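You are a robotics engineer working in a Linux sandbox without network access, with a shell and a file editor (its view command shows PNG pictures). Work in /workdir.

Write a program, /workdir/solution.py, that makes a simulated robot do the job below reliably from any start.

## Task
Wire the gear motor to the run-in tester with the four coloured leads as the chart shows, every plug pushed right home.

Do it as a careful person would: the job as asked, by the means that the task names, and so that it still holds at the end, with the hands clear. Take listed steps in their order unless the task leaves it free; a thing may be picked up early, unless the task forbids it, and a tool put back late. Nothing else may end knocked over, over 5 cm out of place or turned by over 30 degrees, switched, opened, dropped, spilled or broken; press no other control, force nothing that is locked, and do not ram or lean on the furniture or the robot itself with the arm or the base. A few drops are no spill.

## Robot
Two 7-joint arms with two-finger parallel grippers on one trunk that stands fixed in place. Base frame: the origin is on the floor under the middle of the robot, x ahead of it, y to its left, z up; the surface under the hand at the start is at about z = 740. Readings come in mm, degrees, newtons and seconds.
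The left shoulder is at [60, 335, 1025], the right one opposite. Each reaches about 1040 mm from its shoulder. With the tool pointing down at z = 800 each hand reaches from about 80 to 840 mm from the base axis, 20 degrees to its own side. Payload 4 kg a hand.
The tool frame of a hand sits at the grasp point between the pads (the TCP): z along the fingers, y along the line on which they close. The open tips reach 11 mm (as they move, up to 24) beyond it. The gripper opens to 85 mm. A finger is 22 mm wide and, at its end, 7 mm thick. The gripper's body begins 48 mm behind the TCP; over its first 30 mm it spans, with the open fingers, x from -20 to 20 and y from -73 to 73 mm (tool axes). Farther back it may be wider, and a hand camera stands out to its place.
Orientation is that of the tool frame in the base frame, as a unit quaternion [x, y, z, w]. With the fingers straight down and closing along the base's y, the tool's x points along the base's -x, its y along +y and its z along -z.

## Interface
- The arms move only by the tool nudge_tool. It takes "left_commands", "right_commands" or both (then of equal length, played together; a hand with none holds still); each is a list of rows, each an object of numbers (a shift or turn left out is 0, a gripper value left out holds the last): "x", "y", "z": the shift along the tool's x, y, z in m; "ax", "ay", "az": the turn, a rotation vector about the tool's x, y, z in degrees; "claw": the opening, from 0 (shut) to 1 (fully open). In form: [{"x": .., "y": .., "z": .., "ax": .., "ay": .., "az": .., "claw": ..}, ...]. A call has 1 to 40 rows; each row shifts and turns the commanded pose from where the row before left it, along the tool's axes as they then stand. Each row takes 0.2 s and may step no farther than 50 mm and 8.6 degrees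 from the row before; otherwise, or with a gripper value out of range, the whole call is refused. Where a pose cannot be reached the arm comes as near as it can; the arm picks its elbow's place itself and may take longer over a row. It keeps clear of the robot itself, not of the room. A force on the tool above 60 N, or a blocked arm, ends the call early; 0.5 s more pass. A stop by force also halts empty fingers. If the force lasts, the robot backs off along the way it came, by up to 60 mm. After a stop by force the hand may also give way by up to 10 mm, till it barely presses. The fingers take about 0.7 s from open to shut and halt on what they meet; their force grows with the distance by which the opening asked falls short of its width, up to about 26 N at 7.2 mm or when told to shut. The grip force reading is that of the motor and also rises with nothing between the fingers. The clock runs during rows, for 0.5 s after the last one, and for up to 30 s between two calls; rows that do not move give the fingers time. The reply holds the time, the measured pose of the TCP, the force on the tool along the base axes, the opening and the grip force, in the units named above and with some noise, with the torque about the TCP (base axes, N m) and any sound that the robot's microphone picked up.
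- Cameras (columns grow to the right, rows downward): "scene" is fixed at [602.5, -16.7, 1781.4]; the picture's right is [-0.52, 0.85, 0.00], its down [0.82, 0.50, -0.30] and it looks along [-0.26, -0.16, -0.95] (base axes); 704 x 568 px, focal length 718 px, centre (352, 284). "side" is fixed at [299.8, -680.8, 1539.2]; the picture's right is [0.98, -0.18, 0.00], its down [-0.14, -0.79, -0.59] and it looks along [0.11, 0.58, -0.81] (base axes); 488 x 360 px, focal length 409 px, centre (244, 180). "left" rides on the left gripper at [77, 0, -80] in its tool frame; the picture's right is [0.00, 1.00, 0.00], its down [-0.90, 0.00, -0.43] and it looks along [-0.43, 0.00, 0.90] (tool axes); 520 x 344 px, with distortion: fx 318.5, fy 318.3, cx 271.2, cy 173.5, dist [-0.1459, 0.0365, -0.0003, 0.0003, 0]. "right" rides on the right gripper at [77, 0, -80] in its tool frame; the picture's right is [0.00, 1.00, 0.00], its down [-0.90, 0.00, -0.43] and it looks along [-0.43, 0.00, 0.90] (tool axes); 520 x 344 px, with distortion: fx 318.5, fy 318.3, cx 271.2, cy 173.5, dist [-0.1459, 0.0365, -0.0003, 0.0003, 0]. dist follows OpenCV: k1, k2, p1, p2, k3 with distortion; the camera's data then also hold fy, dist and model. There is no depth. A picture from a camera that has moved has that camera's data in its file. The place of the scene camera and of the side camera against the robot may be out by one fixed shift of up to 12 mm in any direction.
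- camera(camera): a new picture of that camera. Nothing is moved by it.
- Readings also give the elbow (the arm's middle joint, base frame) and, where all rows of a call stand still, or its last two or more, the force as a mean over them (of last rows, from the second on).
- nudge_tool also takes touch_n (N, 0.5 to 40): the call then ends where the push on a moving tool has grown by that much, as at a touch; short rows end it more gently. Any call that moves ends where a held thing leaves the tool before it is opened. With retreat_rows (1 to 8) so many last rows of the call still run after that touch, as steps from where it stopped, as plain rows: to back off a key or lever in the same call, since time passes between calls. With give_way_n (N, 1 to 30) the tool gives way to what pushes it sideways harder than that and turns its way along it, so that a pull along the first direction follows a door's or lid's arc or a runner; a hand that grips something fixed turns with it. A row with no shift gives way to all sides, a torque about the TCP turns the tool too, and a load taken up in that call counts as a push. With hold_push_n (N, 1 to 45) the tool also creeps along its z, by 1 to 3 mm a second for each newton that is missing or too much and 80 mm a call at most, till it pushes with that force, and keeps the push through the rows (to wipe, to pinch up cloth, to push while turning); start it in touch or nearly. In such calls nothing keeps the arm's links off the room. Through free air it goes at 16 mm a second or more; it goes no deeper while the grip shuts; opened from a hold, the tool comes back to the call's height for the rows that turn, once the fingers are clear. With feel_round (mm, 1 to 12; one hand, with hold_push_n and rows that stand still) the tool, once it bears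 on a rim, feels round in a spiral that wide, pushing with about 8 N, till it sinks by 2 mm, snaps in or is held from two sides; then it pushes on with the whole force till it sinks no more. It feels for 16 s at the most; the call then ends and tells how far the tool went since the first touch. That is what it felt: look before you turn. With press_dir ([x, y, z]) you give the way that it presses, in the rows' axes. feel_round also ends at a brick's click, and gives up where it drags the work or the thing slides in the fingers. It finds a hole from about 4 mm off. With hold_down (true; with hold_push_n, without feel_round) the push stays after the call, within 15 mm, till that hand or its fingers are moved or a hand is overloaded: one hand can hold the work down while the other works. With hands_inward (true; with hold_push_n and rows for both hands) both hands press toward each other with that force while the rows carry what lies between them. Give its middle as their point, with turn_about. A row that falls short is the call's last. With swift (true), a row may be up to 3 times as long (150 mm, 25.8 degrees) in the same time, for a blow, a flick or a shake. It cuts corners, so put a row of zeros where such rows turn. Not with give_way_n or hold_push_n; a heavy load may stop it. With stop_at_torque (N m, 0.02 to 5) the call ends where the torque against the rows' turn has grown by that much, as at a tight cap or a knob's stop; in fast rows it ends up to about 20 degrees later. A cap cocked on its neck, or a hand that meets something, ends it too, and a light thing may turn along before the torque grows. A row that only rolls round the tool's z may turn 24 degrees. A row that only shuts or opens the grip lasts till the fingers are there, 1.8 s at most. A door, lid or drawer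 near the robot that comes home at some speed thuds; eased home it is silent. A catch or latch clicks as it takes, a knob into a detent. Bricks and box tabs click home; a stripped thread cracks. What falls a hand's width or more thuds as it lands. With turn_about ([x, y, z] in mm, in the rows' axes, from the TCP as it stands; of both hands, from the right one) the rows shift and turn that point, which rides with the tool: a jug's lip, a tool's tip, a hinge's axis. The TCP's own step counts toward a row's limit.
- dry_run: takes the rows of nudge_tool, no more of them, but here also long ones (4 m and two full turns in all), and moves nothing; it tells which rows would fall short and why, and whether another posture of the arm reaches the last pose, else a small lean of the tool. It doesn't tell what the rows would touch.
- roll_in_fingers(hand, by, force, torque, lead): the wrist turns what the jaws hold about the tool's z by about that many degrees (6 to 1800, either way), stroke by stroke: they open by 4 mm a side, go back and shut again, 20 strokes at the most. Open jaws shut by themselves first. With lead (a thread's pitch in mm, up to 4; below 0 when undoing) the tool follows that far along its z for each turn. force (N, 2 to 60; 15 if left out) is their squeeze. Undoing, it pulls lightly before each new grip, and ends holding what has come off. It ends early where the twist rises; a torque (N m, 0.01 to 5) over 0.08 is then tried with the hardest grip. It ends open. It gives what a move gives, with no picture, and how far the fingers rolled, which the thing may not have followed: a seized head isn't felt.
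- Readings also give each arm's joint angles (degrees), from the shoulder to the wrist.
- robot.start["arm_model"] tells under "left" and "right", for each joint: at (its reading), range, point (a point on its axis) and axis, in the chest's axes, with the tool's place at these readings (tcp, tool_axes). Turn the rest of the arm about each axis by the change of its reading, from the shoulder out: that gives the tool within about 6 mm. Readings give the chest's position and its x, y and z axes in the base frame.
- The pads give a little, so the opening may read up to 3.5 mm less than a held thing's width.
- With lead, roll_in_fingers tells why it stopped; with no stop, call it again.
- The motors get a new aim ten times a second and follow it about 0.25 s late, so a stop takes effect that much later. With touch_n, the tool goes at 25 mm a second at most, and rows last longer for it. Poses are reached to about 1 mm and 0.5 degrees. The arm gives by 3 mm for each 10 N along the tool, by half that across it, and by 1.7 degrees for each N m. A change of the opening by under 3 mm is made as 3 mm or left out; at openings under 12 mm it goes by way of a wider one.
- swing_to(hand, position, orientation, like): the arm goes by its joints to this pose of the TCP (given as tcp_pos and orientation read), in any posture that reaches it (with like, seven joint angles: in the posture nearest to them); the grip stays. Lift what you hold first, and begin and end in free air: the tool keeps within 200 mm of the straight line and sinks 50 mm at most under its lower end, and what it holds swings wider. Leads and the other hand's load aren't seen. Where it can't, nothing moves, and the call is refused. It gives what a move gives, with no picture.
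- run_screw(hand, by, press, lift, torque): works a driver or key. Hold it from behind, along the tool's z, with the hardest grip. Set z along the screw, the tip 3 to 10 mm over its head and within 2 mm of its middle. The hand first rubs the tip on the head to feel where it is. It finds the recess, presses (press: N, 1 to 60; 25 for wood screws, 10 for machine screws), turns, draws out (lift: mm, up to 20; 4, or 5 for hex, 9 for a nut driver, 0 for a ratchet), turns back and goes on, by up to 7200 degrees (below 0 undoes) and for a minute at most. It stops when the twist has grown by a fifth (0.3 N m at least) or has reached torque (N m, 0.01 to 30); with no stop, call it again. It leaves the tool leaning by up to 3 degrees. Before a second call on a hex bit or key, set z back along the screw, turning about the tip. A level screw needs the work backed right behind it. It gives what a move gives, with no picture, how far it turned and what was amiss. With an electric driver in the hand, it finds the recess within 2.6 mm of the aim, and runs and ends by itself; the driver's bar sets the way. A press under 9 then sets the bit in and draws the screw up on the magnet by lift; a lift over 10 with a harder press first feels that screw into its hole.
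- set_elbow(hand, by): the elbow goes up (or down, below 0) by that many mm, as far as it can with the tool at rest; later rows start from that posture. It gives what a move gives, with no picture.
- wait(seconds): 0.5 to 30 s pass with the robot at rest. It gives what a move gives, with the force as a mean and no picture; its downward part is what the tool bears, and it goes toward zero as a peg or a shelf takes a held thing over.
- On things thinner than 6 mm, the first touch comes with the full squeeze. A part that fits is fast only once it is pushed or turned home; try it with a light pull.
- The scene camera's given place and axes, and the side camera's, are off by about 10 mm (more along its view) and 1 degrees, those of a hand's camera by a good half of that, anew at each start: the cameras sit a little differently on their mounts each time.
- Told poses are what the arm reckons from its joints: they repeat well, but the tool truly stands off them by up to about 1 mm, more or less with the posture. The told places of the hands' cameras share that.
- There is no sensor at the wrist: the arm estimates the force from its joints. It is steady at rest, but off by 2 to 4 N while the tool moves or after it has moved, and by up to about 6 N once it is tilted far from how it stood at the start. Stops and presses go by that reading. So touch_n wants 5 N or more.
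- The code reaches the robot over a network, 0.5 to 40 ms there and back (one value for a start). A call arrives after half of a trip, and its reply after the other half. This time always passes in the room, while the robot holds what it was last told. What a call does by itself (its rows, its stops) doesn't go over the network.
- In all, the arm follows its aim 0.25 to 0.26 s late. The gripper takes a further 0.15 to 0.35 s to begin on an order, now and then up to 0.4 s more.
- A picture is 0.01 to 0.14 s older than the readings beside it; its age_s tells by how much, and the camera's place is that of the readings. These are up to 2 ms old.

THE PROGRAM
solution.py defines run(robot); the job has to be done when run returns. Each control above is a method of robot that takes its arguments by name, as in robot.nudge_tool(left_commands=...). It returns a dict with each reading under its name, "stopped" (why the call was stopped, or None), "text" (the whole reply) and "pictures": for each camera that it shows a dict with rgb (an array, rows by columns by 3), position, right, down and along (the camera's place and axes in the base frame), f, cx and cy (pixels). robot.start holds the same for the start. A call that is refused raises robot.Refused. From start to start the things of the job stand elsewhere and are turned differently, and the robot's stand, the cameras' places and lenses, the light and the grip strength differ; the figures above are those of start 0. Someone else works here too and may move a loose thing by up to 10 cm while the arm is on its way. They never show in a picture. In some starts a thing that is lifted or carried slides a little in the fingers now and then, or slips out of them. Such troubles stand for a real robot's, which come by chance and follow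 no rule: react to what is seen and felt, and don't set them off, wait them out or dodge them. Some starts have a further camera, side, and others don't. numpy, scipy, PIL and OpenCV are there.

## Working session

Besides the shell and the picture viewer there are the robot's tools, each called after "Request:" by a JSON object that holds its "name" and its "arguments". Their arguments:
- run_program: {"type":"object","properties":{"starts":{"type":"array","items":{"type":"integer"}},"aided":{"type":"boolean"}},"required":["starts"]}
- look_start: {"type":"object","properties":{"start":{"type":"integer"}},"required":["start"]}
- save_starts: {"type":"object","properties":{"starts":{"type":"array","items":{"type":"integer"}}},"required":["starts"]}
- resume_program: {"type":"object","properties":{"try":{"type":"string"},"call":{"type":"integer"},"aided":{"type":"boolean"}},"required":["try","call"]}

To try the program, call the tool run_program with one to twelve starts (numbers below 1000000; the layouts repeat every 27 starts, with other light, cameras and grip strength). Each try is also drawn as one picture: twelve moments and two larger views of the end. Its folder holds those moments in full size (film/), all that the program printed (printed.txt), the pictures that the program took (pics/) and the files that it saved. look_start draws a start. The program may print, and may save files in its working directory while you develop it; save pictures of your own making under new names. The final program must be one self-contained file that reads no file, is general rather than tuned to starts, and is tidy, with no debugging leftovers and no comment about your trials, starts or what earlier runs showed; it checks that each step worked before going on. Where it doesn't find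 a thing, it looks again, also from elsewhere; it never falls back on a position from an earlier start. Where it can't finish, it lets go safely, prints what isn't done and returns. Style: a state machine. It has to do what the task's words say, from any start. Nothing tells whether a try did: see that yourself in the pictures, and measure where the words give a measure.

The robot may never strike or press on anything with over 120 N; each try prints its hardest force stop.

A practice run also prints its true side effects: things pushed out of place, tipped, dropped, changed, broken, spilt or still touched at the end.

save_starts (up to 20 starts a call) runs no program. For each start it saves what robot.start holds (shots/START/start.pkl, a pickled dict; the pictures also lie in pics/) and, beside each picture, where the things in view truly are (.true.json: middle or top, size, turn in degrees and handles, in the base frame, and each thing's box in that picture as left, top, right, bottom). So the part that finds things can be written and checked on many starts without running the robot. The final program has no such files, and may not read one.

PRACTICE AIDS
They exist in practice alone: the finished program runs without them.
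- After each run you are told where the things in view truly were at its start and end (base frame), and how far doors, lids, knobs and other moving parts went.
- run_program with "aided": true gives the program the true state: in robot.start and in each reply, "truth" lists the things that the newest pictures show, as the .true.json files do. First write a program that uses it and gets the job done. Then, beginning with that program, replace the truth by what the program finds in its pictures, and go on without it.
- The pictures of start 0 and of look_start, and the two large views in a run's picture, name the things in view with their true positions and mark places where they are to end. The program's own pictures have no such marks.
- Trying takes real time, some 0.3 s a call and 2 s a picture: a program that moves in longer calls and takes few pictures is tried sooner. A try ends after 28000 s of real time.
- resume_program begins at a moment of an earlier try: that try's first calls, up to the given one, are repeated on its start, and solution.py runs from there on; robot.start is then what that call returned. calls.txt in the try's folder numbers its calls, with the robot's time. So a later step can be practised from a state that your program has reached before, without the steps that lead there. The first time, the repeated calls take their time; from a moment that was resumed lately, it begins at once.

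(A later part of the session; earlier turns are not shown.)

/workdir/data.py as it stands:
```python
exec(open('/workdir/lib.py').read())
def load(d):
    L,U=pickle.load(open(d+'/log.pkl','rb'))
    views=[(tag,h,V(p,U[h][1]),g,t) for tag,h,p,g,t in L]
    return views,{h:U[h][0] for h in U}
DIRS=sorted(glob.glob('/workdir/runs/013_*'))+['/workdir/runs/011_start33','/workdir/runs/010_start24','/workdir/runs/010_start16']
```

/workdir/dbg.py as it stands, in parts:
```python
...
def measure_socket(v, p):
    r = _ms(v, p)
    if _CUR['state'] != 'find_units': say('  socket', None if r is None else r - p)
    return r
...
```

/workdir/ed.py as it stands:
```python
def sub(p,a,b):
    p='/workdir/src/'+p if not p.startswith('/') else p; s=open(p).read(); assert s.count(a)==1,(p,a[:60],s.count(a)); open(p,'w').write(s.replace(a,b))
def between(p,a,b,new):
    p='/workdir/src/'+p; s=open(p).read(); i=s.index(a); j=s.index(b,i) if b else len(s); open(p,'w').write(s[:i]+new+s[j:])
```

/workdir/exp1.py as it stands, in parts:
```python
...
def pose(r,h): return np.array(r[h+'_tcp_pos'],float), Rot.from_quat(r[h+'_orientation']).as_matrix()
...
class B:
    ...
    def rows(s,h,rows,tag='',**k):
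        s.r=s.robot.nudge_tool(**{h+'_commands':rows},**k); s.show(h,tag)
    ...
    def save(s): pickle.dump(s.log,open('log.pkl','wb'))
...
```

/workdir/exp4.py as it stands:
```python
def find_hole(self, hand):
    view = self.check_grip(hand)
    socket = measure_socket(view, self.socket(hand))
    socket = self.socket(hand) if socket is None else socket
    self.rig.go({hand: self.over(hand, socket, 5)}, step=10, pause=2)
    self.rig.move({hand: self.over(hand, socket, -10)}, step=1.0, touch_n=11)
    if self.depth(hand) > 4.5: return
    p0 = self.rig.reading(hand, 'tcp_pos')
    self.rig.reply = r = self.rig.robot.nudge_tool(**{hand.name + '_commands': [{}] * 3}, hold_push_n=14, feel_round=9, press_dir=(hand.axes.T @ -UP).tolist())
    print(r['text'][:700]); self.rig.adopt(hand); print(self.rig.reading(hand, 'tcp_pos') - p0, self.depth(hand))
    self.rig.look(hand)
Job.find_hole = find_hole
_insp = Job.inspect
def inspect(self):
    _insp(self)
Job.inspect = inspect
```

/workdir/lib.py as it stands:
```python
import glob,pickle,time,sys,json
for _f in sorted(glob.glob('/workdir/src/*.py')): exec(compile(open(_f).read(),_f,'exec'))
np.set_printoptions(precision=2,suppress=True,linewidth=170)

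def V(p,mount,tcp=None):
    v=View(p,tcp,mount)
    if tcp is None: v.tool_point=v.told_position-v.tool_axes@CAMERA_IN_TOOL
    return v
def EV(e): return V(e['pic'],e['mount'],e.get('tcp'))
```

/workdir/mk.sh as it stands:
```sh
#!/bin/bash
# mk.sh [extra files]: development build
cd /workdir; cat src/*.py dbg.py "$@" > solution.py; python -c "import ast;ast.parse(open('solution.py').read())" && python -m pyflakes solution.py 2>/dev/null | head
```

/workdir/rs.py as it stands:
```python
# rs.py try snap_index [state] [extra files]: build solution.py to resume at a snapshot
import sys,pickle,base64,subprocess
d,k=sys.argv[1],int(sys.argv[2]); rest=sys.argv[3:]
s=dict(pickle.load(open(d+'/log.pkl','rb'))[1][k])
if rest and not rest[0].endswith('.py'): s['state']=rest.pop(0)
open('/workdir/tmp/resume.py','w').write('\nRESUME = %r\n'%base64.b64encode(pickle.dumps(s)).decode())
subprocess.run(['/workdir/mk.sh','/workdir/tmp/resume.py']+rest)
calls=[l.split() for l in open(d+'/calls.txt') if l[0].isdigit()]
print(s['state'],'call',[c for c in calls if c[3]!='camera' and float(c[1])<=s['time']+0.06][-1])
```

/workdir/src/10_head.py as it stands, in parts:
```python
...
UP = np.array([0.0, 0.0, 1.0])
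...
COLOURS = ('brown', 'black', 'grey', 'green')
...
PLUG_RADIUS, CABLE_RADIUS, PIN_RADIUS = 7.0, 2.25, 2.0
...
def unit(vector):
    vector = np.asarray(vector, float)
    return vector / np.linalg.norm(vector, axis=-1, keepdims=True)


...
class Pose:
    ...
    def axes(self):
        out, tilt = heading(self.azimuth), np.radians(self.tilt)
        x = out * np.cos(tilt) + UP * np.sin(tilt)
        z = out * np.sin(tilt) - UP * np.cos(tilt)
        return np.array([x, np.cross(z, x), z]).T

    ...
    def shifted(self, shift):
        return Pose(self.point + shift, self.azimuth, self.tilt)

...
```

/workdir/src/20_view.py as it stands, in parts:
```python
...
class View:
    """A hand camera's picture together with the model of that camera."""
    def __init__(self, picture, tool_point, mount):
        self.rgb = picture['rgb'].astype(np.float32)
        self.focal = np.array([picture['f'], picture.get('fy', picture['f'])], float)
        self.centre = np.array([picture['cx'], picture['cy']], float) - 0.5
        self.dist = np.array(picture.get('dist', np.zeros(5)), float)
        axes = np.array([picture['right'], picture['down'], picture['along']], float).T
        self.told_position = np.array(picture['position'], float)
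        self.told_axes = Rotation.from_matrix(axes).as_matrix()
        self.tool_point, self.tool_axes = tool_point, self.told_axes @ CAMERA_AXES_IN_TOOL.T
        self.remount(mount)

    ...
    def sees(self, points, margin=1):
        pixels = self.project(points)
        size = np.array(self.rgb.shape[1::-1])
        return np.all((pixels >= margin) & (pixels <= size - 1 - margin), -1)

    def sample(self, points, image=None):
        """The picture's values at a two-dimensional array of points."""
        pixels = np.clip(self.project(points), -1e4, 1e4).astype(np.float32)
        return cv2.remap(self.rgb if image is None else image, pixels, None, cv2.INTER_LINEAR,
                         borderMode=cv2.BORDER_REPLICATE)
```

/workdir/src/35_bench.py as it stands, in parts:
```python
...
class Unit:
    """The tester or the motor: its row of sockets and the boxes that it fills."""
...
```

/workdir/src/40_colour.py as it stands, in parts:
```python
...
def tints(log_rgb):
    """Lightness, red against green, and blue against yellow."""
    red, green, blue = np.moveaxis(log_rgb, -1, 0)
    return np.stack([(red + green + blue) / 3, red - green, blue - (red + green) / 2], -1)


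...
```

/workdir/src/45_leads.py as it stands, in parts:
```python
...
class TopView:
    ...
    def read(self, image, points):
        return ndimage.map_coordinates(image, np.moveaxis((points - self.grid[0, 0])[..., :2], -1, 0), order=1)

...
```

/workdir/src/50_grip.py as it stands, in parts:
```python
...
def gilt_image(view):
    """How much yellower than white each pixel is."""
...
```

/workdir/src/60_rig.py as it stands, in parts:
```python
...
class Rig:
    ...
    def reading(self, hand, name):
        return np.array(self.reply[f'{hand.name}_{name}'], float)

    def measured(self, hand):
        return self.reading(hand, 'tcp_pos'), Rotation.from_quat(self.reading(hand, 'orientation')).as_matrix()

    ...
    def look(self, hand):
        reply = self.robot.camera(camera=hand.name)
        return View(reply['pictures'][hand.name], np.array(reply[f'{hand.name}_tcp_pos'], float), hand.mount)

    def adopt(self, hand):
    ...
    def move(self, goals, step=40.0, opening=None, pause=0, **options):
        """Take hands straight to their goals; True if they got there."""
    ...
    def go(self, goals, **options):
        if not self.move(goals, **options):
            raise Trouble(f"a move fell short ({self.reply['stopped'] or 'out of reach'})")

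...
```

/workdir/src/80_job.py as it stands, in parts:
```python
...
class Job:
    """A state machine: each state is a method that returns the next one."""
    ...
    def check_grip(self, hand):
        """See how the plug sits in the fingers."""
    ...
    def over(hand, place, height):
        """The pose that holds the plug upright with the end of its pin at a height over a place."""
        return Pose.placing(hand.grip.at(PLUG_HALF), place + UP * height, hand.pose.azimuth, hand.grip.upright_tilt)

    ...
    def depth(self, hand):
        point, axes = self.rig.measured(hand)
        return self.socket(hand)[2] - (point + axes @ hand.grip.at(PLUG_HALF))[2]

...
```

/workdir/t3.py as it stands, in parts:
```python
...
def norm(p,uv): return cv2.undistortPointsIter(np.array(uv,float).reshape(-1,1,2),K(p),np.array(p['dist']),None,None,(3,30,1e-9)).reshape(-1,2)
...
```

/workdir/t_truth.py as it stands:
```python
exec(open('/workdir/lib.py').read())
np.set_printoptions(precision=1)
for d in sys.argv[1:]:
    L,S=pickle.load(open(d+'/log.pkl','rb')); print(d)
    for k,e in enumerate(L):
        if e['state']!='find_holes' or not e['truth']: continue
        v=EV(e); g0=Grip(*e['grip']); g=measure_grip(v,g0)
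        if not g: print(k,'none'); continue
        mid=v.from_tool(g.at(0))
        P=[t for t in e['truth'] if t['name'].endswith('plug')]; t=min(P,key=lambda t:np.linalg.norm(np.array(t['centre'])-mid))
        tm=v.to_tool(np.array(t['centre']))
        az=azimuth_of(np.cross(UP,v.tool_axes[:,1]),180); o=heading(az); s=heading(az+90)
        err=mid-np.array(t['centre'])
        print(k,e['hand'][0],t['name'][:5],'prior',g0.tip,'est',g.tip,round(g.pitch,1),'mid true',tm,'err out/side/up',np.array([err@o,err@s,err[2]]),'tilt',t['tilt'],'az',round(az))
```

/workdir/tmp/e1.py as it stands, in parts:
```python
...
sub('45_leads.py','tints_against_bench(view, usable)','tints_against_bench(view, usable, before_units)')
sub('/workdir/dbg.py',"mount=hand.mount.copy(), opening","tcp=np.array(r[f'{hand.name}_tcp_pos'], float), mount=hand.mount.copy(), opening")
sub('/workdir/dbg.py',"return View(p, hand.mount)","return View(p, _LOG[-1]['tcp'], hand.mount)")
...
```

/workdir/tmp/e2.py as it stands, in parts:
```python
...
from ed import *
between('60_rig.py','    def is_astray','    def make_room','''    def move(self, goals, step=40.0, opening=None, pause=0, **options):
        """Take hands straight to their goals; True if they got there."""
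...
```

Request:
{"name": "resume_program", "arguments": {"try": "019_start7", "call": 195, "aided": true}}

```text
start 7: the program crashed; ended at 244 s after 1 calls; force stops 0; side effects: rt black lead t is still touched; rt black lead m is still touched; picture: runs/020_start7/film.png
truly, at the start (base frame, mm): brown test lead middle [360.0, 30.0, 743.0]; brown test plug middle [352.0, 303.0, 747.0], turned 85.0 degrees; brown test plug middle [367.0, -243.0, 747.0], turned 96.0 degrees; black test lead middle [271.0, -140.0, 743.0]; black test plug middle [275.0, 133.0, 747.0], turned 82.0 degrees; black test plug middle [260.0, -413.0, 747.0], turned 91.0 degrees; grey test lead middle [294.0, 56.0, 743.0]; grey test plug middle [289.0, 329.0, 747.0], turned 85.0 degrees; grey test plug middle [300.0, -217.0, 747.0], turned 83.0 degrees; green test lead middle [348.0, -100.0, 743.0]; green test plug middle [342.0, 173.0, 747.0], turned 74.0 degrees; green test plug middle [355.0, -373.0, 747.0], turned 96.0 degrees; wiring chart middle [739.0, -140.0, 873.0], turned -96.0 degrees
truly, at the end (base frame, mm): brown test lead middle [554.0, -12.0, 933.0]; brown test plug middle [479.0, 132.0, 822.0], turned 0.0 degrees; brown test plug middle [491.0, -168.0, 880.0], turned -179.0 degrees; black test lead middle [545.0, -62.0, 965.0]; black test plug middle [475.0, 93.0, 865.0], turned 89.0 degrees; black test plug middle [490.0, -245.0, 922.0], turned -180.0 degrees; grey test lead middle [295.0, 56.0, 743.0]; grey test plug middle [289.0, 329.0, 747.0], turned 66.0 degrees; grey test plug middle [300.0, -217.0, 747.0], turned 76.0 degrees; green test lead middle [348.0, -100.0, 743.0]; green test plug middle [342.0, 173.0, 747.0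], turned 79.0 degrees; green test plug middle [355.0, -373.0, 747.0], turned 96.0 degrees; wiring chart middle [739.0, -140.0, 873.0], turned -96.0 degrees; ear defenders middle [805.0, -525.0, 781.0], turned -110.0 degrees; marker pen middle [805.0, 345.0, 749.0], turned -65.0 degrees
 | wired 1 t 243.9
Traceback (most recent call last):
  File "solution.py", line 1209, in run
    state = state()
  File "solution.py", line 1046, in find_holes
    self.find_hole(hand)
    ~~~~~~~~~~~~~~^^^^^^
  File "solution.py", line 1220, in find_hole
    view = self.check_grip(hand)
  File "solution.py", line 994, in check_grip
    view = self.rig.look(hand)
  File "solution.py", line 1159, in _look
    _LOG.append(dict(state=_CUR['state'], hand=hand.name, pic=p, tcp=np.array(r[f'{hand.name}_tcp_pos'], float), mount=hand.mount.copy(), opening=hand.opening, time=self.reply['time'], truth=r.get('truth'), grip=hand.grip and (hand.grip.tip.copy(), hand.grip.pitch)))
                                                                              ~^^^^^^^^^^^^^^^^^^^^^^^^
KeyError: 'left_tcp_pos'
```

```bash
cd /workdir && cat > tmp/e3.py <<'E'
import sys; sys.path.insert(0,'/workdir')
from ed import *
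sub('60_rig.py','''        reply = self.robot.camera(camera=hand.name)
        return View(reply['pictures'][hand.name], np.array(reply[f'{hand.name}_tcp_pos'], float), hand.mount)
''','''        return View(self.robot.camera(camera=hand.name)['pictures'][hand.name], self.reading(hand, 'tcp_pos'), hand.mount)
''')
sub('/workdir/dbg.py',"np.array(r[f'{hand.name}_tcp_pos'], float)","self.reading(hand, 'tcp_pos')")
E
python3 tmp/e3.py; python3 rs.py runs/019_start7 21 exp4.py
```

```text
find_holes call ['195', '243.9', 's', 'nudge_tool']
```

Request:
{"name": "resume_program", "arguments": {"try": "019_start7", "call": 195, "aided": true}}

```text
start 7: the program ran to its end; ended at 276 s after 14 calls; force stops 0; side effects: none; picture: runs/021_start7/film.png
truly, at the start (base frame, mm): brown test lead middle [360.0, 30.0, 743.0]; brown test plug middle [352.0, 303.0, 747.0], turned 85.0 degrees; brown test plug middle [367.0, -243.0, 747.0], turned 96.0 degrees; black test lead middle [271.0, -140.0, 743.0]; black test plug middle [275.0, 133.0, 747.0], turned 82.0 degrees; black test plug middle [260.0, -413.0, 747.0], turned 91.0 degrees; grey test lead middle [294.0, 56.0, 743.0]; grey test plug middle [289.0, 329.0, 747.0], turned 85.0 degrees; grey test plug middle [300.0, -217.0, 747.0], turned 83.0 degrees; green test lead middle [348.0, -100.0, 743.0]; green test plug middle [342.0, 173.0, 747.0], turned 74.0 degrees; green test plug middle [355.0, -373.0, 747.0], turned 96.0 degrees; wiring chart middle [739.0, -140.0, 873.0], turned -96.0 degrees
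truly, at the end (base frame, mm): brown test lead middle [556.0, -12.0, 927.0]; brown test plug middle [479.0, 132.0, 822.0], turned 0.0 degrees; brown test plug middle [491.0, -168.0, 880.0], turned -179.0 degrees; black test lead middle [539.0, -60.0, 935.0]; black test plug middle [479.0, 94.0, 822.0], turned 91.0 degrees; black test plug middle [491.0, -244.0, 880.0], turned 180.0 degrees; grey test lead middle [295.0, 56.0, 743.0]; grey test plug middle [289.0, 329.0, 747.0], turned 66.0 degrees; grey test plug middle [300.0, -217.0, 747.0], turned 76.0 degrees; green test lead middle [348.0, -100.0, 743.0]; green test plug middle [342.0, 173.0, 747.0], turned 79.0 degrees; green test plug middle [355.0, -373.0, 747.0], turned 96.0 degrees; wiring chart middle [739.0, -140.0, 873.0], turned -96.0 degrees
time: 262.4
left_tcp_pos: [460.1, 94.1, 842.7]
left_orientation: [-0.008, 0.93, 0.0, 0.366]
left_contact_force: [0.0, 3.7, 0.7]
left_mean force: [-3.59, 1.26, 9.04]
left_ft_torque: [-0.27, -0.13, -0.26]
left_finger_gap: 14.0
left_gripper_force: 39.7
left_joint angles: [54.5, 33.5, 4.3, 133.5, -64.2, -34.0, -164.7]
left_elbow: [200.0, 143.0, 1375.0]
right_tcp_pos: [472.1, -246.3, 940.8]
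right_orientation: [0.0, 0.954, -0.002, 0.301]
right_contact_force: [0.8, 2.1, -0.5]
right_mean force: [0.4, 1.91, -1.62]
right_ft_torque: [-0.39, 0.35, -0.28]
right_finger_gap: 14.0
right_gripper_force: 40.1
right_joint angles: [-9.4, 9.9, -32.8, 133.6, -103.9, -18.2, -91.5]
right_elbow: [127.1, -347.9, 1439.
[  2.1   0.1 -14. ] 12.998154831229158
 | wired 2 t 276.3
```

```bash
cd /workdir && cat runs/021_start7/trace.txt | cut -c1-200| sed 's/q \[[^]]*\]//'; cat runs/021_start7/calls.txt | tail -15; python3 t_truth.py runs/021_start7
```

```text
STATE 0 find_holes 243.9 black
  pic 0 l
  measure_grip (array([11.1,  0.6, 50.1]), np.float64(54.7))
  socket [-0. -0.  0.]
  mv l 245.4 [459.1  94.1 863.8] 180 -35 err 0.3 0.1  F [-1.1  0.6  0.2] g 14.0   
  mv l 248.7 [459.1  94.1 848.8] 180 -35 err 8.0 0.0  F [-2.   1.3  2.8] g 14.0 stopped in row 14 (left hand): touch's lin !!! 
  depth 2.1
  depth 13.0
  pic 1 l
  pic 2 r
  measure_grip (array([10.9, -0.6, 47.1]), np.float64(54.9))
  socket [ 0.4 -0.2  0. ]
  mv r 264.0 [ 473.  -245.2  920.2] 180 -35 err 0.4 0.2  F [ 1.9  3.2 -1.8] g 14.0   
  mv r 267.8 [ 473.  -245.2  905.2] 180 -35 err 1.3 0.4  F [1.2 1.7 0.3] g 14.0   
  depth 9.3
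STATE 1 push_home 267.8 black
  mv l 270.6 [460.1  94.1 818.7] 181 -43 err 19.8 0.3  F [-0.5  2.2  1.6] g 14.0 stopped in row 12 (left hand): touch's lin !!! snap
  depth 17.1
  mv r 273.9 [ 474.  -244.8  881.8] 180 -35 err 17.3 0.6  F [1.5 1.  0.2] g 14.0 stopped in row 13 (right hand): touch's li !!! snap
  depth 15.8
  set_jaws (24.0, [23.5, 23.5], '')
  mv l 276.3 [425.2  93.2 863.5] 181 -43 err 0.7 0.1  F [-2.2  1.3 -0.9] g 23.5   
  mv r 276.3 [ 438.6 -244.8  924.1] 180 -36 err 1.1 0.6  F [ 0.2  1.7 -0.2] g 23.5   
STATE 2 inspect 276.3 black
  pic 3 l
  pic 4 r
195 243.9 s nudge_tool
196 244.0 s camera
197 245.4 s nudge_tool
198 248.7 s nudge_tool
199 262.4 s nudge_tool
200 262.4 s camera
201 262.5 s camera
202 264.0 s nudge_tool
203 267.8 s nudge_tool
204 270.6 s nudge_tool
205 273.9 s nudge_tool
206 275.0 s nudge_tool
207 276.3 s nudge_tool
208 276.3 s camera
209 276.4 s camera
runs/021_start7
0 l black prior [11.   0.3 50.1] est [11.1  0.6 50.1] 54.7 mid true [-2.7 -0.6 24.4] err out/side/up [-3.6 -1.2 -3. ] tilt 6 az 180
1 none
2 r black prior [11.2  0.1 47.4] est [10.9 -0.6 47.1] 54.9 mid true [-3.9  1.4 25.7] err out/side/up [-0.2  2.  -0. ] tilt 1 az 180
```

```bash
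cd /workdir && cat > exp4.py <<'E'
def find_holes(self):
    hand = self.right
    view = self.check_grip(hand)
    socket = measure_socket(view, self.socket(hand))
    self.rig.go({hand: self.over(hand, socket, 5)}, step=10, pause=2)
    def rep(tag):
        snd = self.rig.reply.get('sound') or self.rig.reply.get('heard') or ''
        r = self.rig.robot.camera(camera=hand.name)
        t = min([t for t in r['truth'] if t['name'].endswith('plug')], key=lambda t: np.linalg.norm(np.array(t['centre']) - socket))
        print(tag, 'depth %.1f' % self.depth(hand), 'Fz', self.rig.reply.get('right_mean force', [0] * 3)[2], snd, 'true', 896 - t['centre'][2], t['tilt'])
    rep('free')
    self.rig.move({hand: self.over(hand, socket, -6)}, step=1.0, pause=3); rep('in')
    for k in range(14):
        self.rig.move({hand: hand.pose.shifted(-UP * 1.5)}, step=0.75, pause=3); rep('down')
        if self.rig.reply['right_mean force'][2] > 28: break
    for k in range(12):
        self.rig.move({hand: hand.pose.shifted(UP * 2)}, step=1, pause=3); rep('up')
Job.find_holes = find_holes
E
python3 rs.py runs/019_start7 21 exp4.py
```

```text
find_holes call ['195', '243.9', 's', 'nudge_tool']
```

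Request:
{"name": "resume_program", "arguments": {"try": "019_start7", "call": 195, "aided": true}}

```text
start 7: the program ran to its end; ended at 290 s after 57 calls; force stops 0; side effects: rt black lead t is still touched; rt black lead m is still touched; picture: runs/022_start7/film.png
truly, at the start (base frame, mm): brown test lead middle [360.0, 30.0, 743.0]; brown test plug middle [352.0, 303.0, 747.0], turned 85.0 degrees; brown test plug middle [367.0, -243.0, 747.0], turned 96.0 degrees; black test lead middle [271.0, -140.0, 743.0]; black test plug middle [275.0, 133.0, 747.0], turned 82.0 degrees; black test plug middle [260.0, -413.0, 747.0], turned 91.0 degrees; grey test lead middle [294.0, 56.0, 743.0]; grey test plug middle [289.0, 329.0, 747.0], turned 85.0 degrees; grey test plug middle [300.0, -217.0, 747.0], turned 83.0 degrees; green test lead middle [348.0, -100.0, 743.0]; green test plug middle [342.0, 173.0, 747.0], turned 74.0 degrees; green test plug middle [355.0, -373.0, 747.0], turned 96.0 degrees; wiring chart middle [739.0, -140.0, 873.0], turned -96.0 degrees
truly, at the end (base frame, mm): brown test lead middle [555.0, -12.0, 930.0]; brown test plug middle [479.0, 132.0, 822.0], turned 0.0 degrees; brown test plug middle [491.0, -168.0, 880.0], turned -179.0 degrees; black test lead middle [547.0, -62.0, 953.0]; black test plug middle [475.0, 93.0, 865.0], turned 90.0 degrees; black test plug middle [492.0, -244.0, 894.0], turned -180.0 degrees; grey test lead middle [295.0, 56.0, 743.0]; grey test plug middle [289.0, 329.0, 747.0], turned 66.0 degrees; grey test plug middle [300.0, -217.0, 747.0], turned 76.0 degrees; green test lead middle [348.0, -100.0, 743.0]; green test plug middle [342.0, 173.0, 747.0],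 turned 79.0 degrees; green test plug middle [355.0, -373.0, 747.0], turned 96.0 degrees; wiring chart middle [739.0, -140.0, 873.0], turned -96.0 degrees; ear defenders middle [805.0, -525.0, 781.0], turned -110.0 degrees; marker pen middle [805.0, 345.0, 749.0], turned -65.0 degrees
free depth -5.1 Fz -0.89  true -5.0 1
in depth 4.0 Fz 4.51  true 4.0 1
down depth 5.5 Fz 4.42  true 5.0 1
down depth 5.7 Fz 6.08  true 6.0 1
down depth 8.6 Fz 1.94  true 9.0 1
down depth 9.4 Fz 4.32  true 9.0 1
down depth 10.1 Fz 6.67  true 10.0 1
down depth 10.5 Fz 7.72  true 11.0 1
down depth 10.9 Fz 9.36  true 11.0 0
down depth 11.3 Fz 12.45  true 12.0 0
down depth 11.8 Fz 14.46  true 12.0 0
down depth 15.8 Fz 8.93 snap true 16.0 1
down depth 15.9 Fz 13.26  true 16.0 0
down depth 15.9 Fz 15.3  true 16.0 0
down depth 15.9 Fz 17.46  true 16.0 0
down depth 16.0 Fz 22.23  true 16.0 0
up depth 15.9 Fz 17.76  true 16.0 0
up depth 16.0 Fz 13.23  true 16.0 0
up depth 15.9 Fz 8.95  true 16.0 0
up depth 16.0 Fz 4.57  true 16.0 1
up depth 15.9 Fz -0.28  true 16.0 1
up depth 15.9 Fz -6.34  true 16.0 1
up depth 14.6 Fz -9.82  true 14.0 1
up depth 13.2 Fz -10.35  true 13.0 1
up depth 8.7 Fz -5.92  true 9.0 1
up depth 6.3 Fz -5.11  true 6.0 1
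up depth 2.6 Fz -2.04 pop true 3.0 1
up depth 2.1 Fz -1.02  true 2.0 1
 | wired 1 t 289.5
```

```bash
cd /workdir && grep -c snap runs/019_start*/trace.txt; python3 - <<'E'
exec(open('/workdir/lib.py').read())
from PIL import Image
ims=[]
for d in ('runs/019_start7','runs/019_start16','runs/019_start8'):
    L,S=pickle.load(open(d+'/log.pkl','rb')); E=[e for e in L if e['state']=='inspect'][-2:]
    ims.append(np.hstack([e['pic']['rgb'][::-1,::-1][60:330] for e in E]))
Image.fromarray(np.vstack(ims)).save('tmp/a.png')
st=pickle.load(open('shots/0/start.pkl','rb')); print([k for k in st])
E
grep -h -o "sound[^,]*\|heard[^,]*" runs/02*/printed.txt | head -3
```

```text
runs/019_start16/trace.txt:10
runs/019_start3/trace.txt:6
runs/019_start7/trace.txt:8
runs/019_start8/trace.txt:8
['stopped', 'text', 'time', 'left_tcp_pos', 'left_orientation', 'left_contact_force', 'left_ft_torque', 'left_finger_gap', 'left_gripper_force', 'left_joint angles', 'left_elbow', 'right_tcp_pos', 'right_orientation', 'right_contact_force', 'right_ft_torque', 'right_finger_gap', 'right_gripper_force', 'right_joint angles', 'right_elbow', 'chest position', 'chest axes', 'pictures', 'arm_model']
```

View /workdir/tmp/a.png

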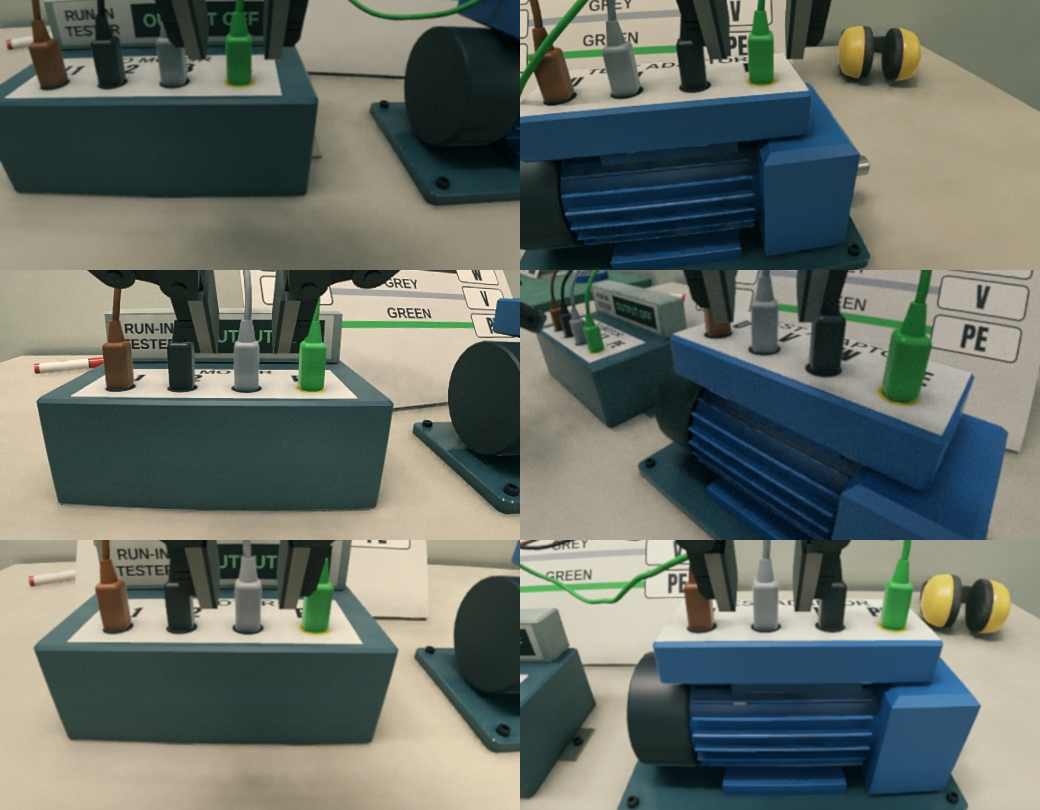

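```bash
cd /workdir && cat > src/55_seating.py <<'E'
# ---------------------------------------------------------------- a plug in its socket

def upright_patch(view, socket, ahead, half_width, low, high):
    """Points of an upright rectangle that faces the camera from over a socket."""
    toward = unit((view.position - socket) * [1, 1, 0])
    across, up = np.meshgrid(np.arange(-half_width, half_width + 0.1, 0.5), np.arange(low, high + 0.1, 0.5))
    return socket + toward * ahead + across[..., None] * np.cross(UP, toward) + up[..., None] * UP


def seating(view, socket):
    """Whether the plug in a socket is 'home', stands 'proud' with bare pin showing, or is 'missing'."""
    image = tints(np.log(cv2.GaussianBlur(view.rgb, (0, 0), 0.6) + 10))
    panel = np.median(view.sample(upright_patch(view, socket, 13, 9, 0, 0), image), (0, 1))
    body = view.sample(upright_patch(view, socket, PLUG_RADIUS, 4.5, 8, 14), image) - panel
    bare = np.all(np.abs(body) < [0.2, 0.08, 0.08], -1).mean()
    gilt = gilt_image(view)
    pin, beside = (view.sample(upright_patch(view, socket, 0, half_width, 1, 8), gilt) for half_width in (1, 5))
    shine = (pin.mean(1) - beside[:, [0, -1]].max(1)).max()
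    return bare, shine
E
cat > t_seat.py <<'E'
exec(open('/workdir/lib.py').read())
R=collections.defaultdict(list)
for d in sorted(glob.glob('runs/019_*'))+sys.argv[1:]:
    L,S=pickle.load(open(d+'/log.pkl','rb'))
    for k,e in enumerate(L):
        if e['state'] not in ('inspect','check_all'): continue
        v=EV(e); socks=S[-1]['hands'][e['hand']=='right']['unit'][1]
        P=[t for t in e['truth'] if t['name'].endswith('plug')]
        for i,s in enumerate(socks):
            if not v.sees(s,25): continue
            t=min(P,key=lambda t:np.linalg.norm(np.array(t['centre'])-s-UP*12)); dz=np.array(t['centre'])-s-UP*12
            key='none' if np.linalg.norm(dz)>20 else t['name'][:5]+(' proud' if dz[2]>2 else '')
            R[key].append(seating(v,s)+(int(d.split('start')[1]),k,i))
for k,a in R.items():
    a=np.array(a); print(k,len(a),'bare',np.percentile(a[:,0],[0,10,50,90,100]),'shine',np.percentile(a[:,1],[0,10,50,90,100]), a[a[:,0].argmin() if k=='none' else a[:,0].argmax(),2:])
E
python3 t_seat.py
```

```text
brown 28 bare [0. 0. 0. 0. 0.] shine [-0.    0.    0.01  0.02  0.02] [16. 26.  0.]
none 48 bare [0.16 0.49 0.71 0.93 0.97] shine [-0.    0.02  0.05  0.08  0.11] [16. 27.  3.]
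green 12 bare [0. 0. 0. 0. 0.] shine [-0.02 -0.02 -0.01  0.01  0.02] [16. 38.  3.]
black 22 bare [0. 0. 0. 0. 0.] shine [-0.02 -0.    0.    0.01  0.01] [16. 50.  1.]
grey  10 bare [0. 0. 0. 0. 0.] shine [-0.01 -0.01 -0.    0.    0.01] [16. 74.  2.]
```

```bash
cd /workdir && python3 - <<'E'
exec(open('/workdir/data.py').read())
from PIL import Image
ims=[]
for d in DIRS:
    Vs,U=load(d); mid=(U['left'].mean(0)+U['right'].mean(0))/2
    for tag,h,v,g,t in Vs:
        if tag=='chart':
            th=[x for x in (t['things'] if isinstance(t,dict) else t or []) if 'chart' in x['name']]
            ims.append(v.rgb[::-1,::-1].astype(np.uint8)); print(d[-2:],h,mid.round(),v.position.round(),th[0] if th and len(ims)<3 else (th[0]['centre'],th[0]['yaw']) if th else None)
Image.fromarray(np.vstack([np.hstack(ims[i:i+2]) for i in (0,4,8)])).save('tmp/a.png')
E
```

```text
28 left [485. -75. 839.] [ 313.   69. 1088.] {'name': 'wiring chart', 'centre': [726.0, -98.0, 873.0], 'size': [420.0, 193.0, 265.0], 'yaw': -78.0, 'tilt': 0, 'foot_top_z': [740.0, 1005.0]}
28 right [485. -75. 839.] [ 315. -219. 1093.] {'name': 'wiring chart', 'centre': [726.0, -98.0, 873.0], 'size': [420.0, 193.0, 265.0], 'yaw': -78.0, 'tilt': 0, 'foot_top_z': [740.0, 1005.0]}
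29 left [485. -75. 839.] [ 324.   58. 1088.] ([706.0, -84.0, 873.0], -89.0)
29 right [485. -75. 839.] [ 315. -215. 1095.] ([706.0, -84.0, 873.0], -89.0)
30 left [485. -25. 839.] [ 324.  117. 1084.] ([753.0, -105.0, 873.0], -82.0)
30 right [485. -25. 839.] [ 326. -168. 1080.] ([753.0, -105.0, 873.0], -82.0)
32 left [ 435. -125.  839.] [ 268.   13. 1091.] ([688.0, -200.0, 873.0], -101.0)
32 right [ 435. -125.  839.] [ 263. -260. 1085.] ([688.0, -200.0, 873.0], -101.0)
35 left [485. -75. 839.] [ 329.   63. 1073.] ([744.0, 53.0, 873.0], -90.0)
35 right [485. -75. 839.] [ 325. -219. 1086.] ([744.0, 53.0, 873.0], -90.0)
41 left [435. -75. 839.] [ 263.   62. 1089.] None
41 right [435. -75. 839.] [ 275. -211. 1091.] None
42 left [485. -75. 839.] [ 327.   65. 1082.] ([769.0, -15.0, 873.0], -103.0)
42 right [485. -75. 839.] [ 315. -220. 1089.] ([769.0, -15.0, 873.0], -103.0)
43 left [ 435. -175.  839.] [ 255.  -39. 1090.] ([674.0, -236.0, 873.0], -77.0)
43 right [ 435. -175.  839.] [ 268. -317. 1088.] ([674.0, -236.0, 873.0], -77.0)
45 left [435. -26. 839.] [ 265.  114. 1091.] ([628.0, -2.0, 873.0], -89.0)
45 right [435. -26. 839.] [ 274. -165. 1081.] ([628.0, -2.0, 873.0], -89.0)
47 left [ 535. -125.  839.] [ 374.   16. 1084.] ([779.0, -109.0, 873.0], -86.0)
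47 right [ 535. -125.  839.] [ 380. -265. 1083.] ([779.0, -109.0, 873.0], -86.0)
33 left [435. -75. 839.] [ 264.   62. 1085.] ([677.0, -160.0, 873.0], -76.0)
33 right [435. -75. 839.] [ 259. -212. 1090.] ([677.0, -160.0, 873.0], -76.0)
```

View /workdir/tmp/a.png

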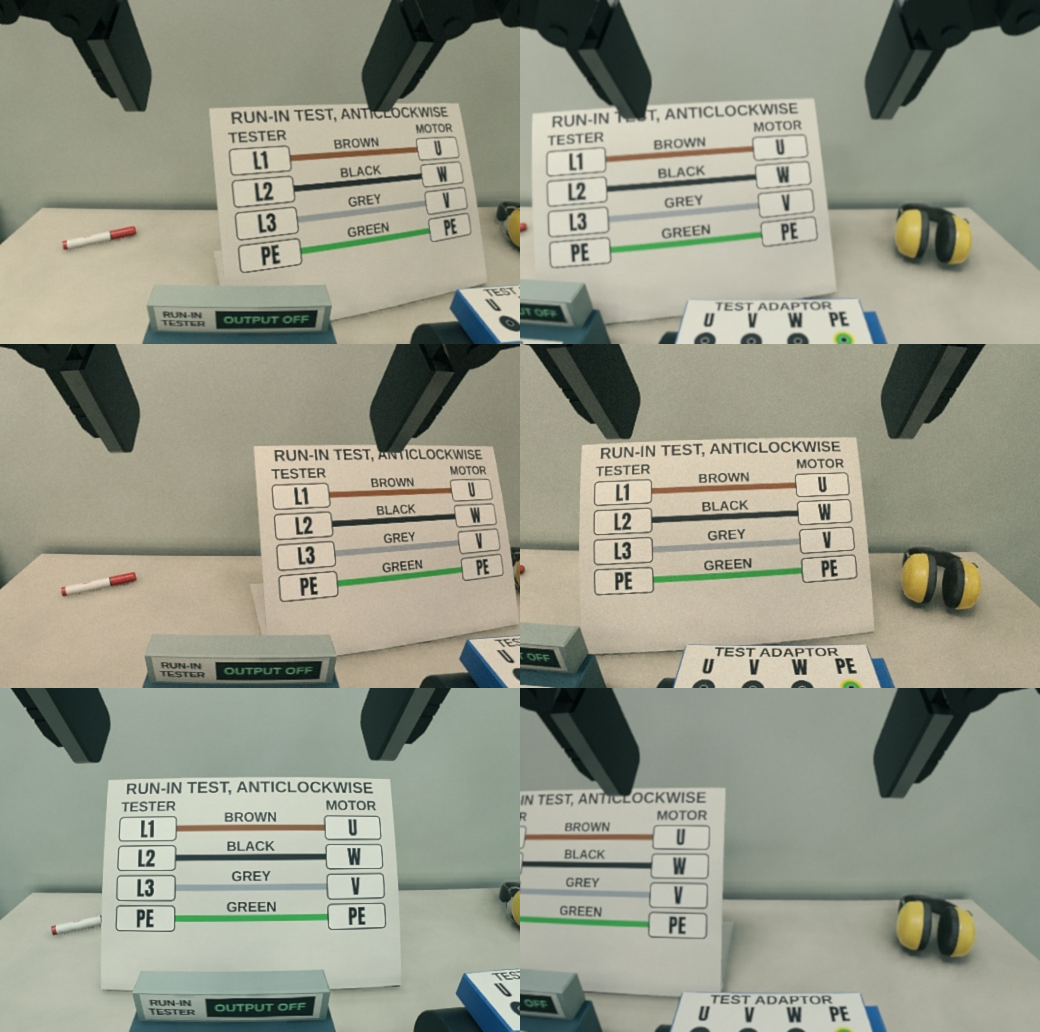

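```bash
cd /workdir && python3 - <<'E'
exec(open('/workdir/lib.py').read())
from PIL import Image
L,S=pickle.load(open('runs/019_start16/log.pkl','rb')); rows=[]
for i,h in enumerate(('left','right')):
    u=Unit(*S[-1]['hands'][i]['unit']); E=[e for e in L if e['state']=='find_units' and e['hand']==h][-7:]; ims=[]
    for e in [E[0],E[5]]:
        v=V(e['pic'],S[-1]['hands'][i]['mount'])
        a,l=np.meshgrid(np.arange(50,-15,-1/3),np.arange(80,-80,-1/3),indexing='ij')
        P=u.middle+a[...,None]*u.axes[:,0]+l[...,None]*u.axes[:,1]
        ims.append(v.sample(P))
    rows.append(np.hstack(ims))
Image.fromarray(np.vstack(rows).astype(np.uint8)).save('tmp/a.png')
E
```

```text
(no output)
```

View /workdir/tmp/a.png

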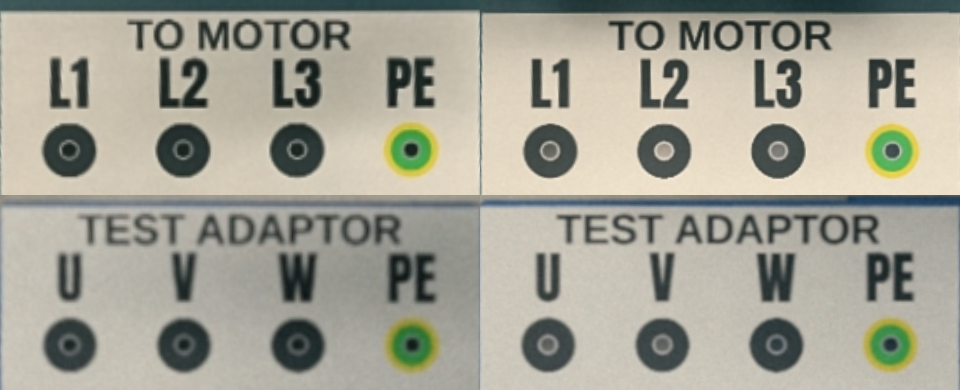

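```bash
cd /workdir && cat > src/42_chart.py <<'E'
# ---------------------------------------------------------------- the chart

def lettering(view, points):
    """The dark letters on a patch of paper, centred and brought to one size, as a unit vector."""
    grey = view.sample(points).mean(-1)
    ink = np.clip(0.85 - grey / np.percentile(grey, 85), 1e-6, None)
    moments = cv2.moments(ink)
    steps = np.linspace(-2.4, 2.4, 24)
    rows, columns = (moments[first] / moments['m00'] + np.sqrt(moments[second] / moments['m00']) * steps
                     for first, second in (('m01', 'mu02'), ('m10', 'mu20')))
    letters = cv2.GaussianBlur(ndimage.map_coordinates(ink, np.meshgrid(rows, columns, indexing='ij'), order=1), (0, 0), 1)
    return unit((letters - letters.mean()).ravel())


def socket_labels(view, sockets):
    """The lettering behind each socket of a row."""
    left = unit(sockets[0] - sockets[-1])
    behind, aside = np.meshgrid(np.arange(32, 11, -0.5), np.arange(13, -13.1, -0.5), indexing='ij')
    return np.array([lettering(view, socket + behind[..., None] * np.cross(left, UP) + aside[..., None] * left)
                     for socket in sockets])


def find_bars(view, middle):
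    """The long, evenly coloured bars on an upright sheet near a place: their two ends and their tints, top first."""
    up, left = np.meshgrid(np.arange(140, -140, -1.0), np.arange(420, -420, -1.0), indexing='ij')
    grid = middle + np.stack([0.3 * up, left, up], -1)
    sheet = cv2.GaussianBlur(view.sample(grid), (0, 0), 0.8) + 10
    shade = sheet / cv2.blur(cv2.morphologyEx(sheet, cv2.MORPH_CLOSE, np.ones((25, 25), np.uint8)), (15, 15))
    ink = cv2.morphologyEx((1 - shade.min(-1)) * view.sees(grid, 3), cv2.MORPH_OPEN, np.ones((4, 17), np.uint8))
    parts, count = ndimage.label(ink > 0.14)
    bars = []
    for part, (_, span) in enumerate(ndimage.find_objects(parts), 1):
        if not 120 < span.stop - span.start < 300:
            continue
        columns = np.arange(span.start, span.stop)
        weights = np.where(parts[:, span] == part, ink[:, span], 0) ** 4
        heights = np.arange(len(ink)) @ weights / weights.sum(0)
        line = least_squares(lambda p: np.polyval(p, columns) - heights, [0, np.median(heights)], loss='soft_l1').x
        rows = np.clip(np.polyval(line, columns).round().astype(int), 0, len(ink) - 1)
        along = tints(np.log(shade[rows, columns]))[8:-8]
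        if along[:, 0].std() < 0.08:
            bars.append((grid[rows[[0, -1]], columns[[0, -1]]], np.median(along, 0)))
    return sorted(bars, key=lambda bar: -bar[0][:, 2].mean())


def read_wiring(view, middle, labels):
    """For each colour the numbers of its sockets on the tester and on the motor; None if the chart isn't legible."""
    bars = find_bars(view, middle)
    if len(bars) != len(COLOURS):
        return None
    ends, hues = (np.array(column) for column in zip(*bars))
    green, brown = hues[:, 1].argmin(), hues[:, 1].argmax()
    black, grey = sorted(set(range(4)) - {green, brown}, key=lambda row: hues[row, 0])[:2]
    corners = [(share, row) for row in range(4) for share in (0.0, 1.0)]
    to_sheet = cv2.findHomography(np.array(corners), ends.reshape(-1, 3)[:, 1:])[0]
    sockets = []
    for share, known in zip((-0.195, 1.195), labels):
        seen = []
        for row in range(4):
            box = np.stack(np.meshgrid(share + np.linspace(-0.13, 0.13, 60), row + np.linspace(-0.33, 0.33, 40)), -1)
            left, up = np.moveaxis(cv2.perspectiveTransform(box, to_sheet), -1, 0)
            seen.append(lettering(view, np.stack([middle[0] + 0.3 * (up - middle[2]), left, up], -1)))
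        likeness = np.array(seen) @ known.T
        second, best = sorted(itertools.permutations(range(4)), key=lambda order: likeness[range(4), order].sum())[-2:]
        sockets.append((best, likeness[range(4), best].min().round(2), (likeness[range(4), best].sum() - likeness[range(4), second].sum()).round(2)))
    return (brown, black, grey, green), sockets
E
cat > t_chart.py <<'E'
exec(open('/workdir/data.py').read())
def labels_of(d):
    L,S=pickle.load(open(d+'/log.pkl','rb')); out=[]
    for i,h in enumerate(('left','right')):
        e=[e for e in L if e['state']=='find_units' and e['hand']==h][-7]
        out.append(socket_labels(V(e['pic'],S[-1]['hands'][i]['mount']),S[-1]['hands'][i]['unit'][1]))
    return out
LB=[labels_of(d) for d in ('runs/019_start16','runs/019_start7')]
for d in DIRS:
    Vs,U=load(d); mid=(U['left'].mean(0)+U['right'].mean(0))/2
    for tag,h,v,g,t in Vs:
        if tag=='chart':
            m=np.array([mid[0]+240,mid[1],890]); t0=time.time()
            print(d[-2:],h[0],len(find_bars(v,m)),*[str(read_wiring(v,m,lb)).replace('np.float64','').replace('np.int64','').replace('np.float32','') for lb in LB[:1]],round(time.time()-t0,1))
E
python3 t_chart.py
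```

```text
28 l 5 None 0.1
28 r 4 (((0), 1, 2, (3)), [((0, 1, 2, 3), (0.99), (0.12)), ((0, 2, 1, 3), (0.99), (0.24))]) 0.1
29 l 5 None 0.1
29 r 4 (((0), 1, 2, (3)), [((0, 1, 2, 3), (0.99), (0.13)), ((0, 2, 1, 3), (0.99), (0.24))]) 0.1
30 l 5 None 0.1
30 r 4 (((0), 1, 2, (3)), [((0, 1, 2, 3), (0.99), (0.12)), ((0, 2, 1, 3), (0.99), (0.23))]) 0.1
32 l 5 None 0.1
32 r 5 None 0.1
35 l 4 (((0), 1, 2, (3)), [((0, 1, 2, 3), (0.99), (0.12)), ((0, 2, 1, 3), (0.99), (0.24))]) 0.1
35 r 4 (((0), 1, 2, (3)), [((0, 1, 2, 3), (0.61), (0.0)), ((0, 2, 1, 3), (0.99), (0.24))]) 0.1
41 l 5 None 0.1
41 r 5 None 0.1
42 l 5 None 0.1
42 r 4 (((0), 1, 2, (3)), [((0, 1, 2, 3), (0.98), (0.09)), ((0, 2, 1, 3), (0.99), (0.24))]) 0.1
43 l 5 None 0.1
43 r 4 (((0), 1, 2, (3)), [((0, 1, 2, 3), (0.99), (0.12)), ((0, 2, 1, 3), (0.99), (0.23))]) 0.1
45 l 5 None 0.1
45 r 4 (((0), 1, 2, (3)), [((0, 1, 2, 3), (0.67), (0.12)), ((0, 2, 1, 3), (0.99), (0.22))]) 0.1
47 l 5 None 0.1
47 r 4 (((0), 1, 2, (3)), [((0, 1, 2, 3), (0.99), (0.12)), ((0, 2, 1, 3), (0.98), (0.2))]) 0.1
33 l 4 (((0), 1, 2, (3)), [((0, 1, 2, 3), (0.99), (0.12)), ((0, 2, 1, 3), (0.98), (0.21))]) 0.1
33 r 4 (((0), 1, 2, (3)), [((0, 1, 2, 3), (0.99), (0.12)), ((0, 2, 1, 3), (0.99), (0.21))]) 0.1
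```

```bash
cd /workdir && cat > tmp/e4.py <<'E'
import sys; sys.path.insert(0,'/workdir')
from ed import *
between('42_chart.py','def read_wiring',None,'''def sockets_named(view, middle, ends, share, labels):
    """The socket that each box of one column of the chart names; None if the boxes don't match the labels."""
    to_sheet = cv2.findHomography(np.array(list(itertools.product(range(4), (0.0, 1.0))))[:, ::-1], ends.reshape(-1, 3)[:, 1:])[0]
    if to_sheet is None:
        return None
    boxes = []
    for row in range(4):
        box = np.stack(np.meshgrid(share + np.linspace(-0.13, 0.13, 60), row + np.linspace(-0.33, 0.33, 40)), -1)
        boxes.append(lettering(view, on_sheet(middle, *np.moveaxis(cv2.perspectiveTransform(box, to_sheet) - middle[1:], -1, 0))))
    likeness = np.array(boxes) @ labels.T
    second, best = sorted(itertools.permutations(range(4)), key=lambda order: likeness[range(4), order].sum())[-2:]
    margin = (likeness[range(4), best] - likeness[range(4), second]).sum()
    return best if likeness[range(4), best].min() > 0.88 and margin > 0.03 else None


def read_wiring(view, middle, labels):
    """For each colour the numbers of its sockets on the tester and on the motor; None if the chart isn't legible."""
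    for bars in itertools.combinations(find_bars(view, middle)[:8], 4):
        ends, hues = (np.array(column) for column in zip(*bars))
        green, *plain, brown = hues[:, 1].argsort()
        black, grey = sorted(plain, key=lambda row: hues[row, 0])
        columns = [sockets_named(view, middle, ends, share, known) for share, known in zip((-0.195, 1.195), labels)]
        if all(columns):
            return {colour: [column[row] for column in columns] for colour, row in zip(COLOURS, (brown, black, grey, green))}
    return None


''')
sub('42_chart.py','''def find_bars(view, middle):
    """The long, evenly coloured bars on an upright sheet near a place: their two ends and their tints, top first."""
    up, left = np.meshgrid(np.arange(140, -140, -1.0), np.arange(420, -420, -1.0), indexing='ij')
    grid = middle + np.stack([0.3 * up, left, up], -1)
''','''def on_sheet(middle, left, up):
    """Points of a sheet that faces the robot and leans back a little."""
    return middle + np.stack([0.3 * up, left, up], -1)


def find_bars(view, middle):
    """The long, evenly coloured bars on a sheet near a place: their two ends and their tints, top first."""
    grid = on_sheet(middle, *np.meshgrid(np.arange(420, -420, -1.0), np.arange(140, -140, -1.0)))
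''')
sub('42_chart.py',"    parts, count = ndimage.label(ink > 0.14)\n","    parts = ndimage.label(ink > 0.14)[0]\n")
E
python3 tmp/e4.py; python3 t_chart.py
```

```text
28 l 5 {'brown': [0, 0], 'black': [1, 2], 'grey': [2, 1], 'green': [3, 3]} 0.1
28 r 4 {'brown': [0, 0], 'black': [1, 2], 'grey': [2, 1], 'green': [3, 3]} 0.1
29 l 5 {'brown': [0, 0], 'black': [1, 2], 'grey': [2, 1], 'green': [3, 3]} 0.1
29 r 4 {'brown': [0, 0], 'black': [1, 2], 'grey': [2, 1], 'green': [3, 3]} 0.1
30 l 5 {'brown': [0, 0], 'black': [1, 2], 'grey': [2, 1], 'green': [3, 3]} 0.1
30 r 4 {'brown': [0, 0], 'black': [1, 2], 'grey': [2, 1], 'green': [3, 3]} 0.1
32 l 5 {'brown': [0, 0], 'black': [1, 2], 'grey': [2, 1], 'green': [3, 3]} 0.1
32 r 5 {'brown': [0, 0], 'black': [1, 2], 'grey': [2, 1], 'green': [3, 3]} 0.1
35 l 4 {'brown': [0, 0], 'black': [1, 2], 'grey': [2, 1], 'green': [3, 3]} 0.1
35 r 4 None 0.1
41 l 5 {'brown': [0, 0], 'black': [1, 2], 'grey': [2, 1], 'green': [3, 3]} 0.1
41 r 5 {'brown': [0, 0], 'black': [1, 2], 'grey': [2, 1], 'green': [3, 3]} 0.1
42 l 5 {'brown': [0, 0], 'black': [1, 2], 'grey': [2, 1], 'green': [3, 3]} 0.1
42 r 4 {'brown': [0, 0], 'black': [1, 2], 'grey': [2, 1], 'green': [3, 3]} 0.1
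43 l 5 {'brown': [0, 0], 'black': [1, 2], 'grey': [2, 1], 'green': [3, 3]} 0.1
43 r 4 {'brown': [0, 0], 'black': [1, 2], 'grey': [2, 1], 'green': [3, 3]} 0.1
45 l 5 {'brown': [0, 0], 'black': [1, 2], 'grey': [2, 1], 'green': [3, 3]} 0.1
45 r 4 None 0.1
47 l 5 {'brown': [0, 0], 'black': [1, 2], 'grey': [2, 1], 'green': [3, 3]} 0.1
47 r 4 {'brown': [0, 0], 'black': [1, 2], 'grey': [2, 1], 'green': [3, 3]} 0.1
33 l 4 {'brown': [0, 0], 'black': [1, 2], 'grey': [2, 1], 'green': [3, 3]} 0.1
33 r 4 {'brown': [0, 0], 'black': [1, 2], 'grey': [2, 1], 'green': [3, 3]} 0.1
```

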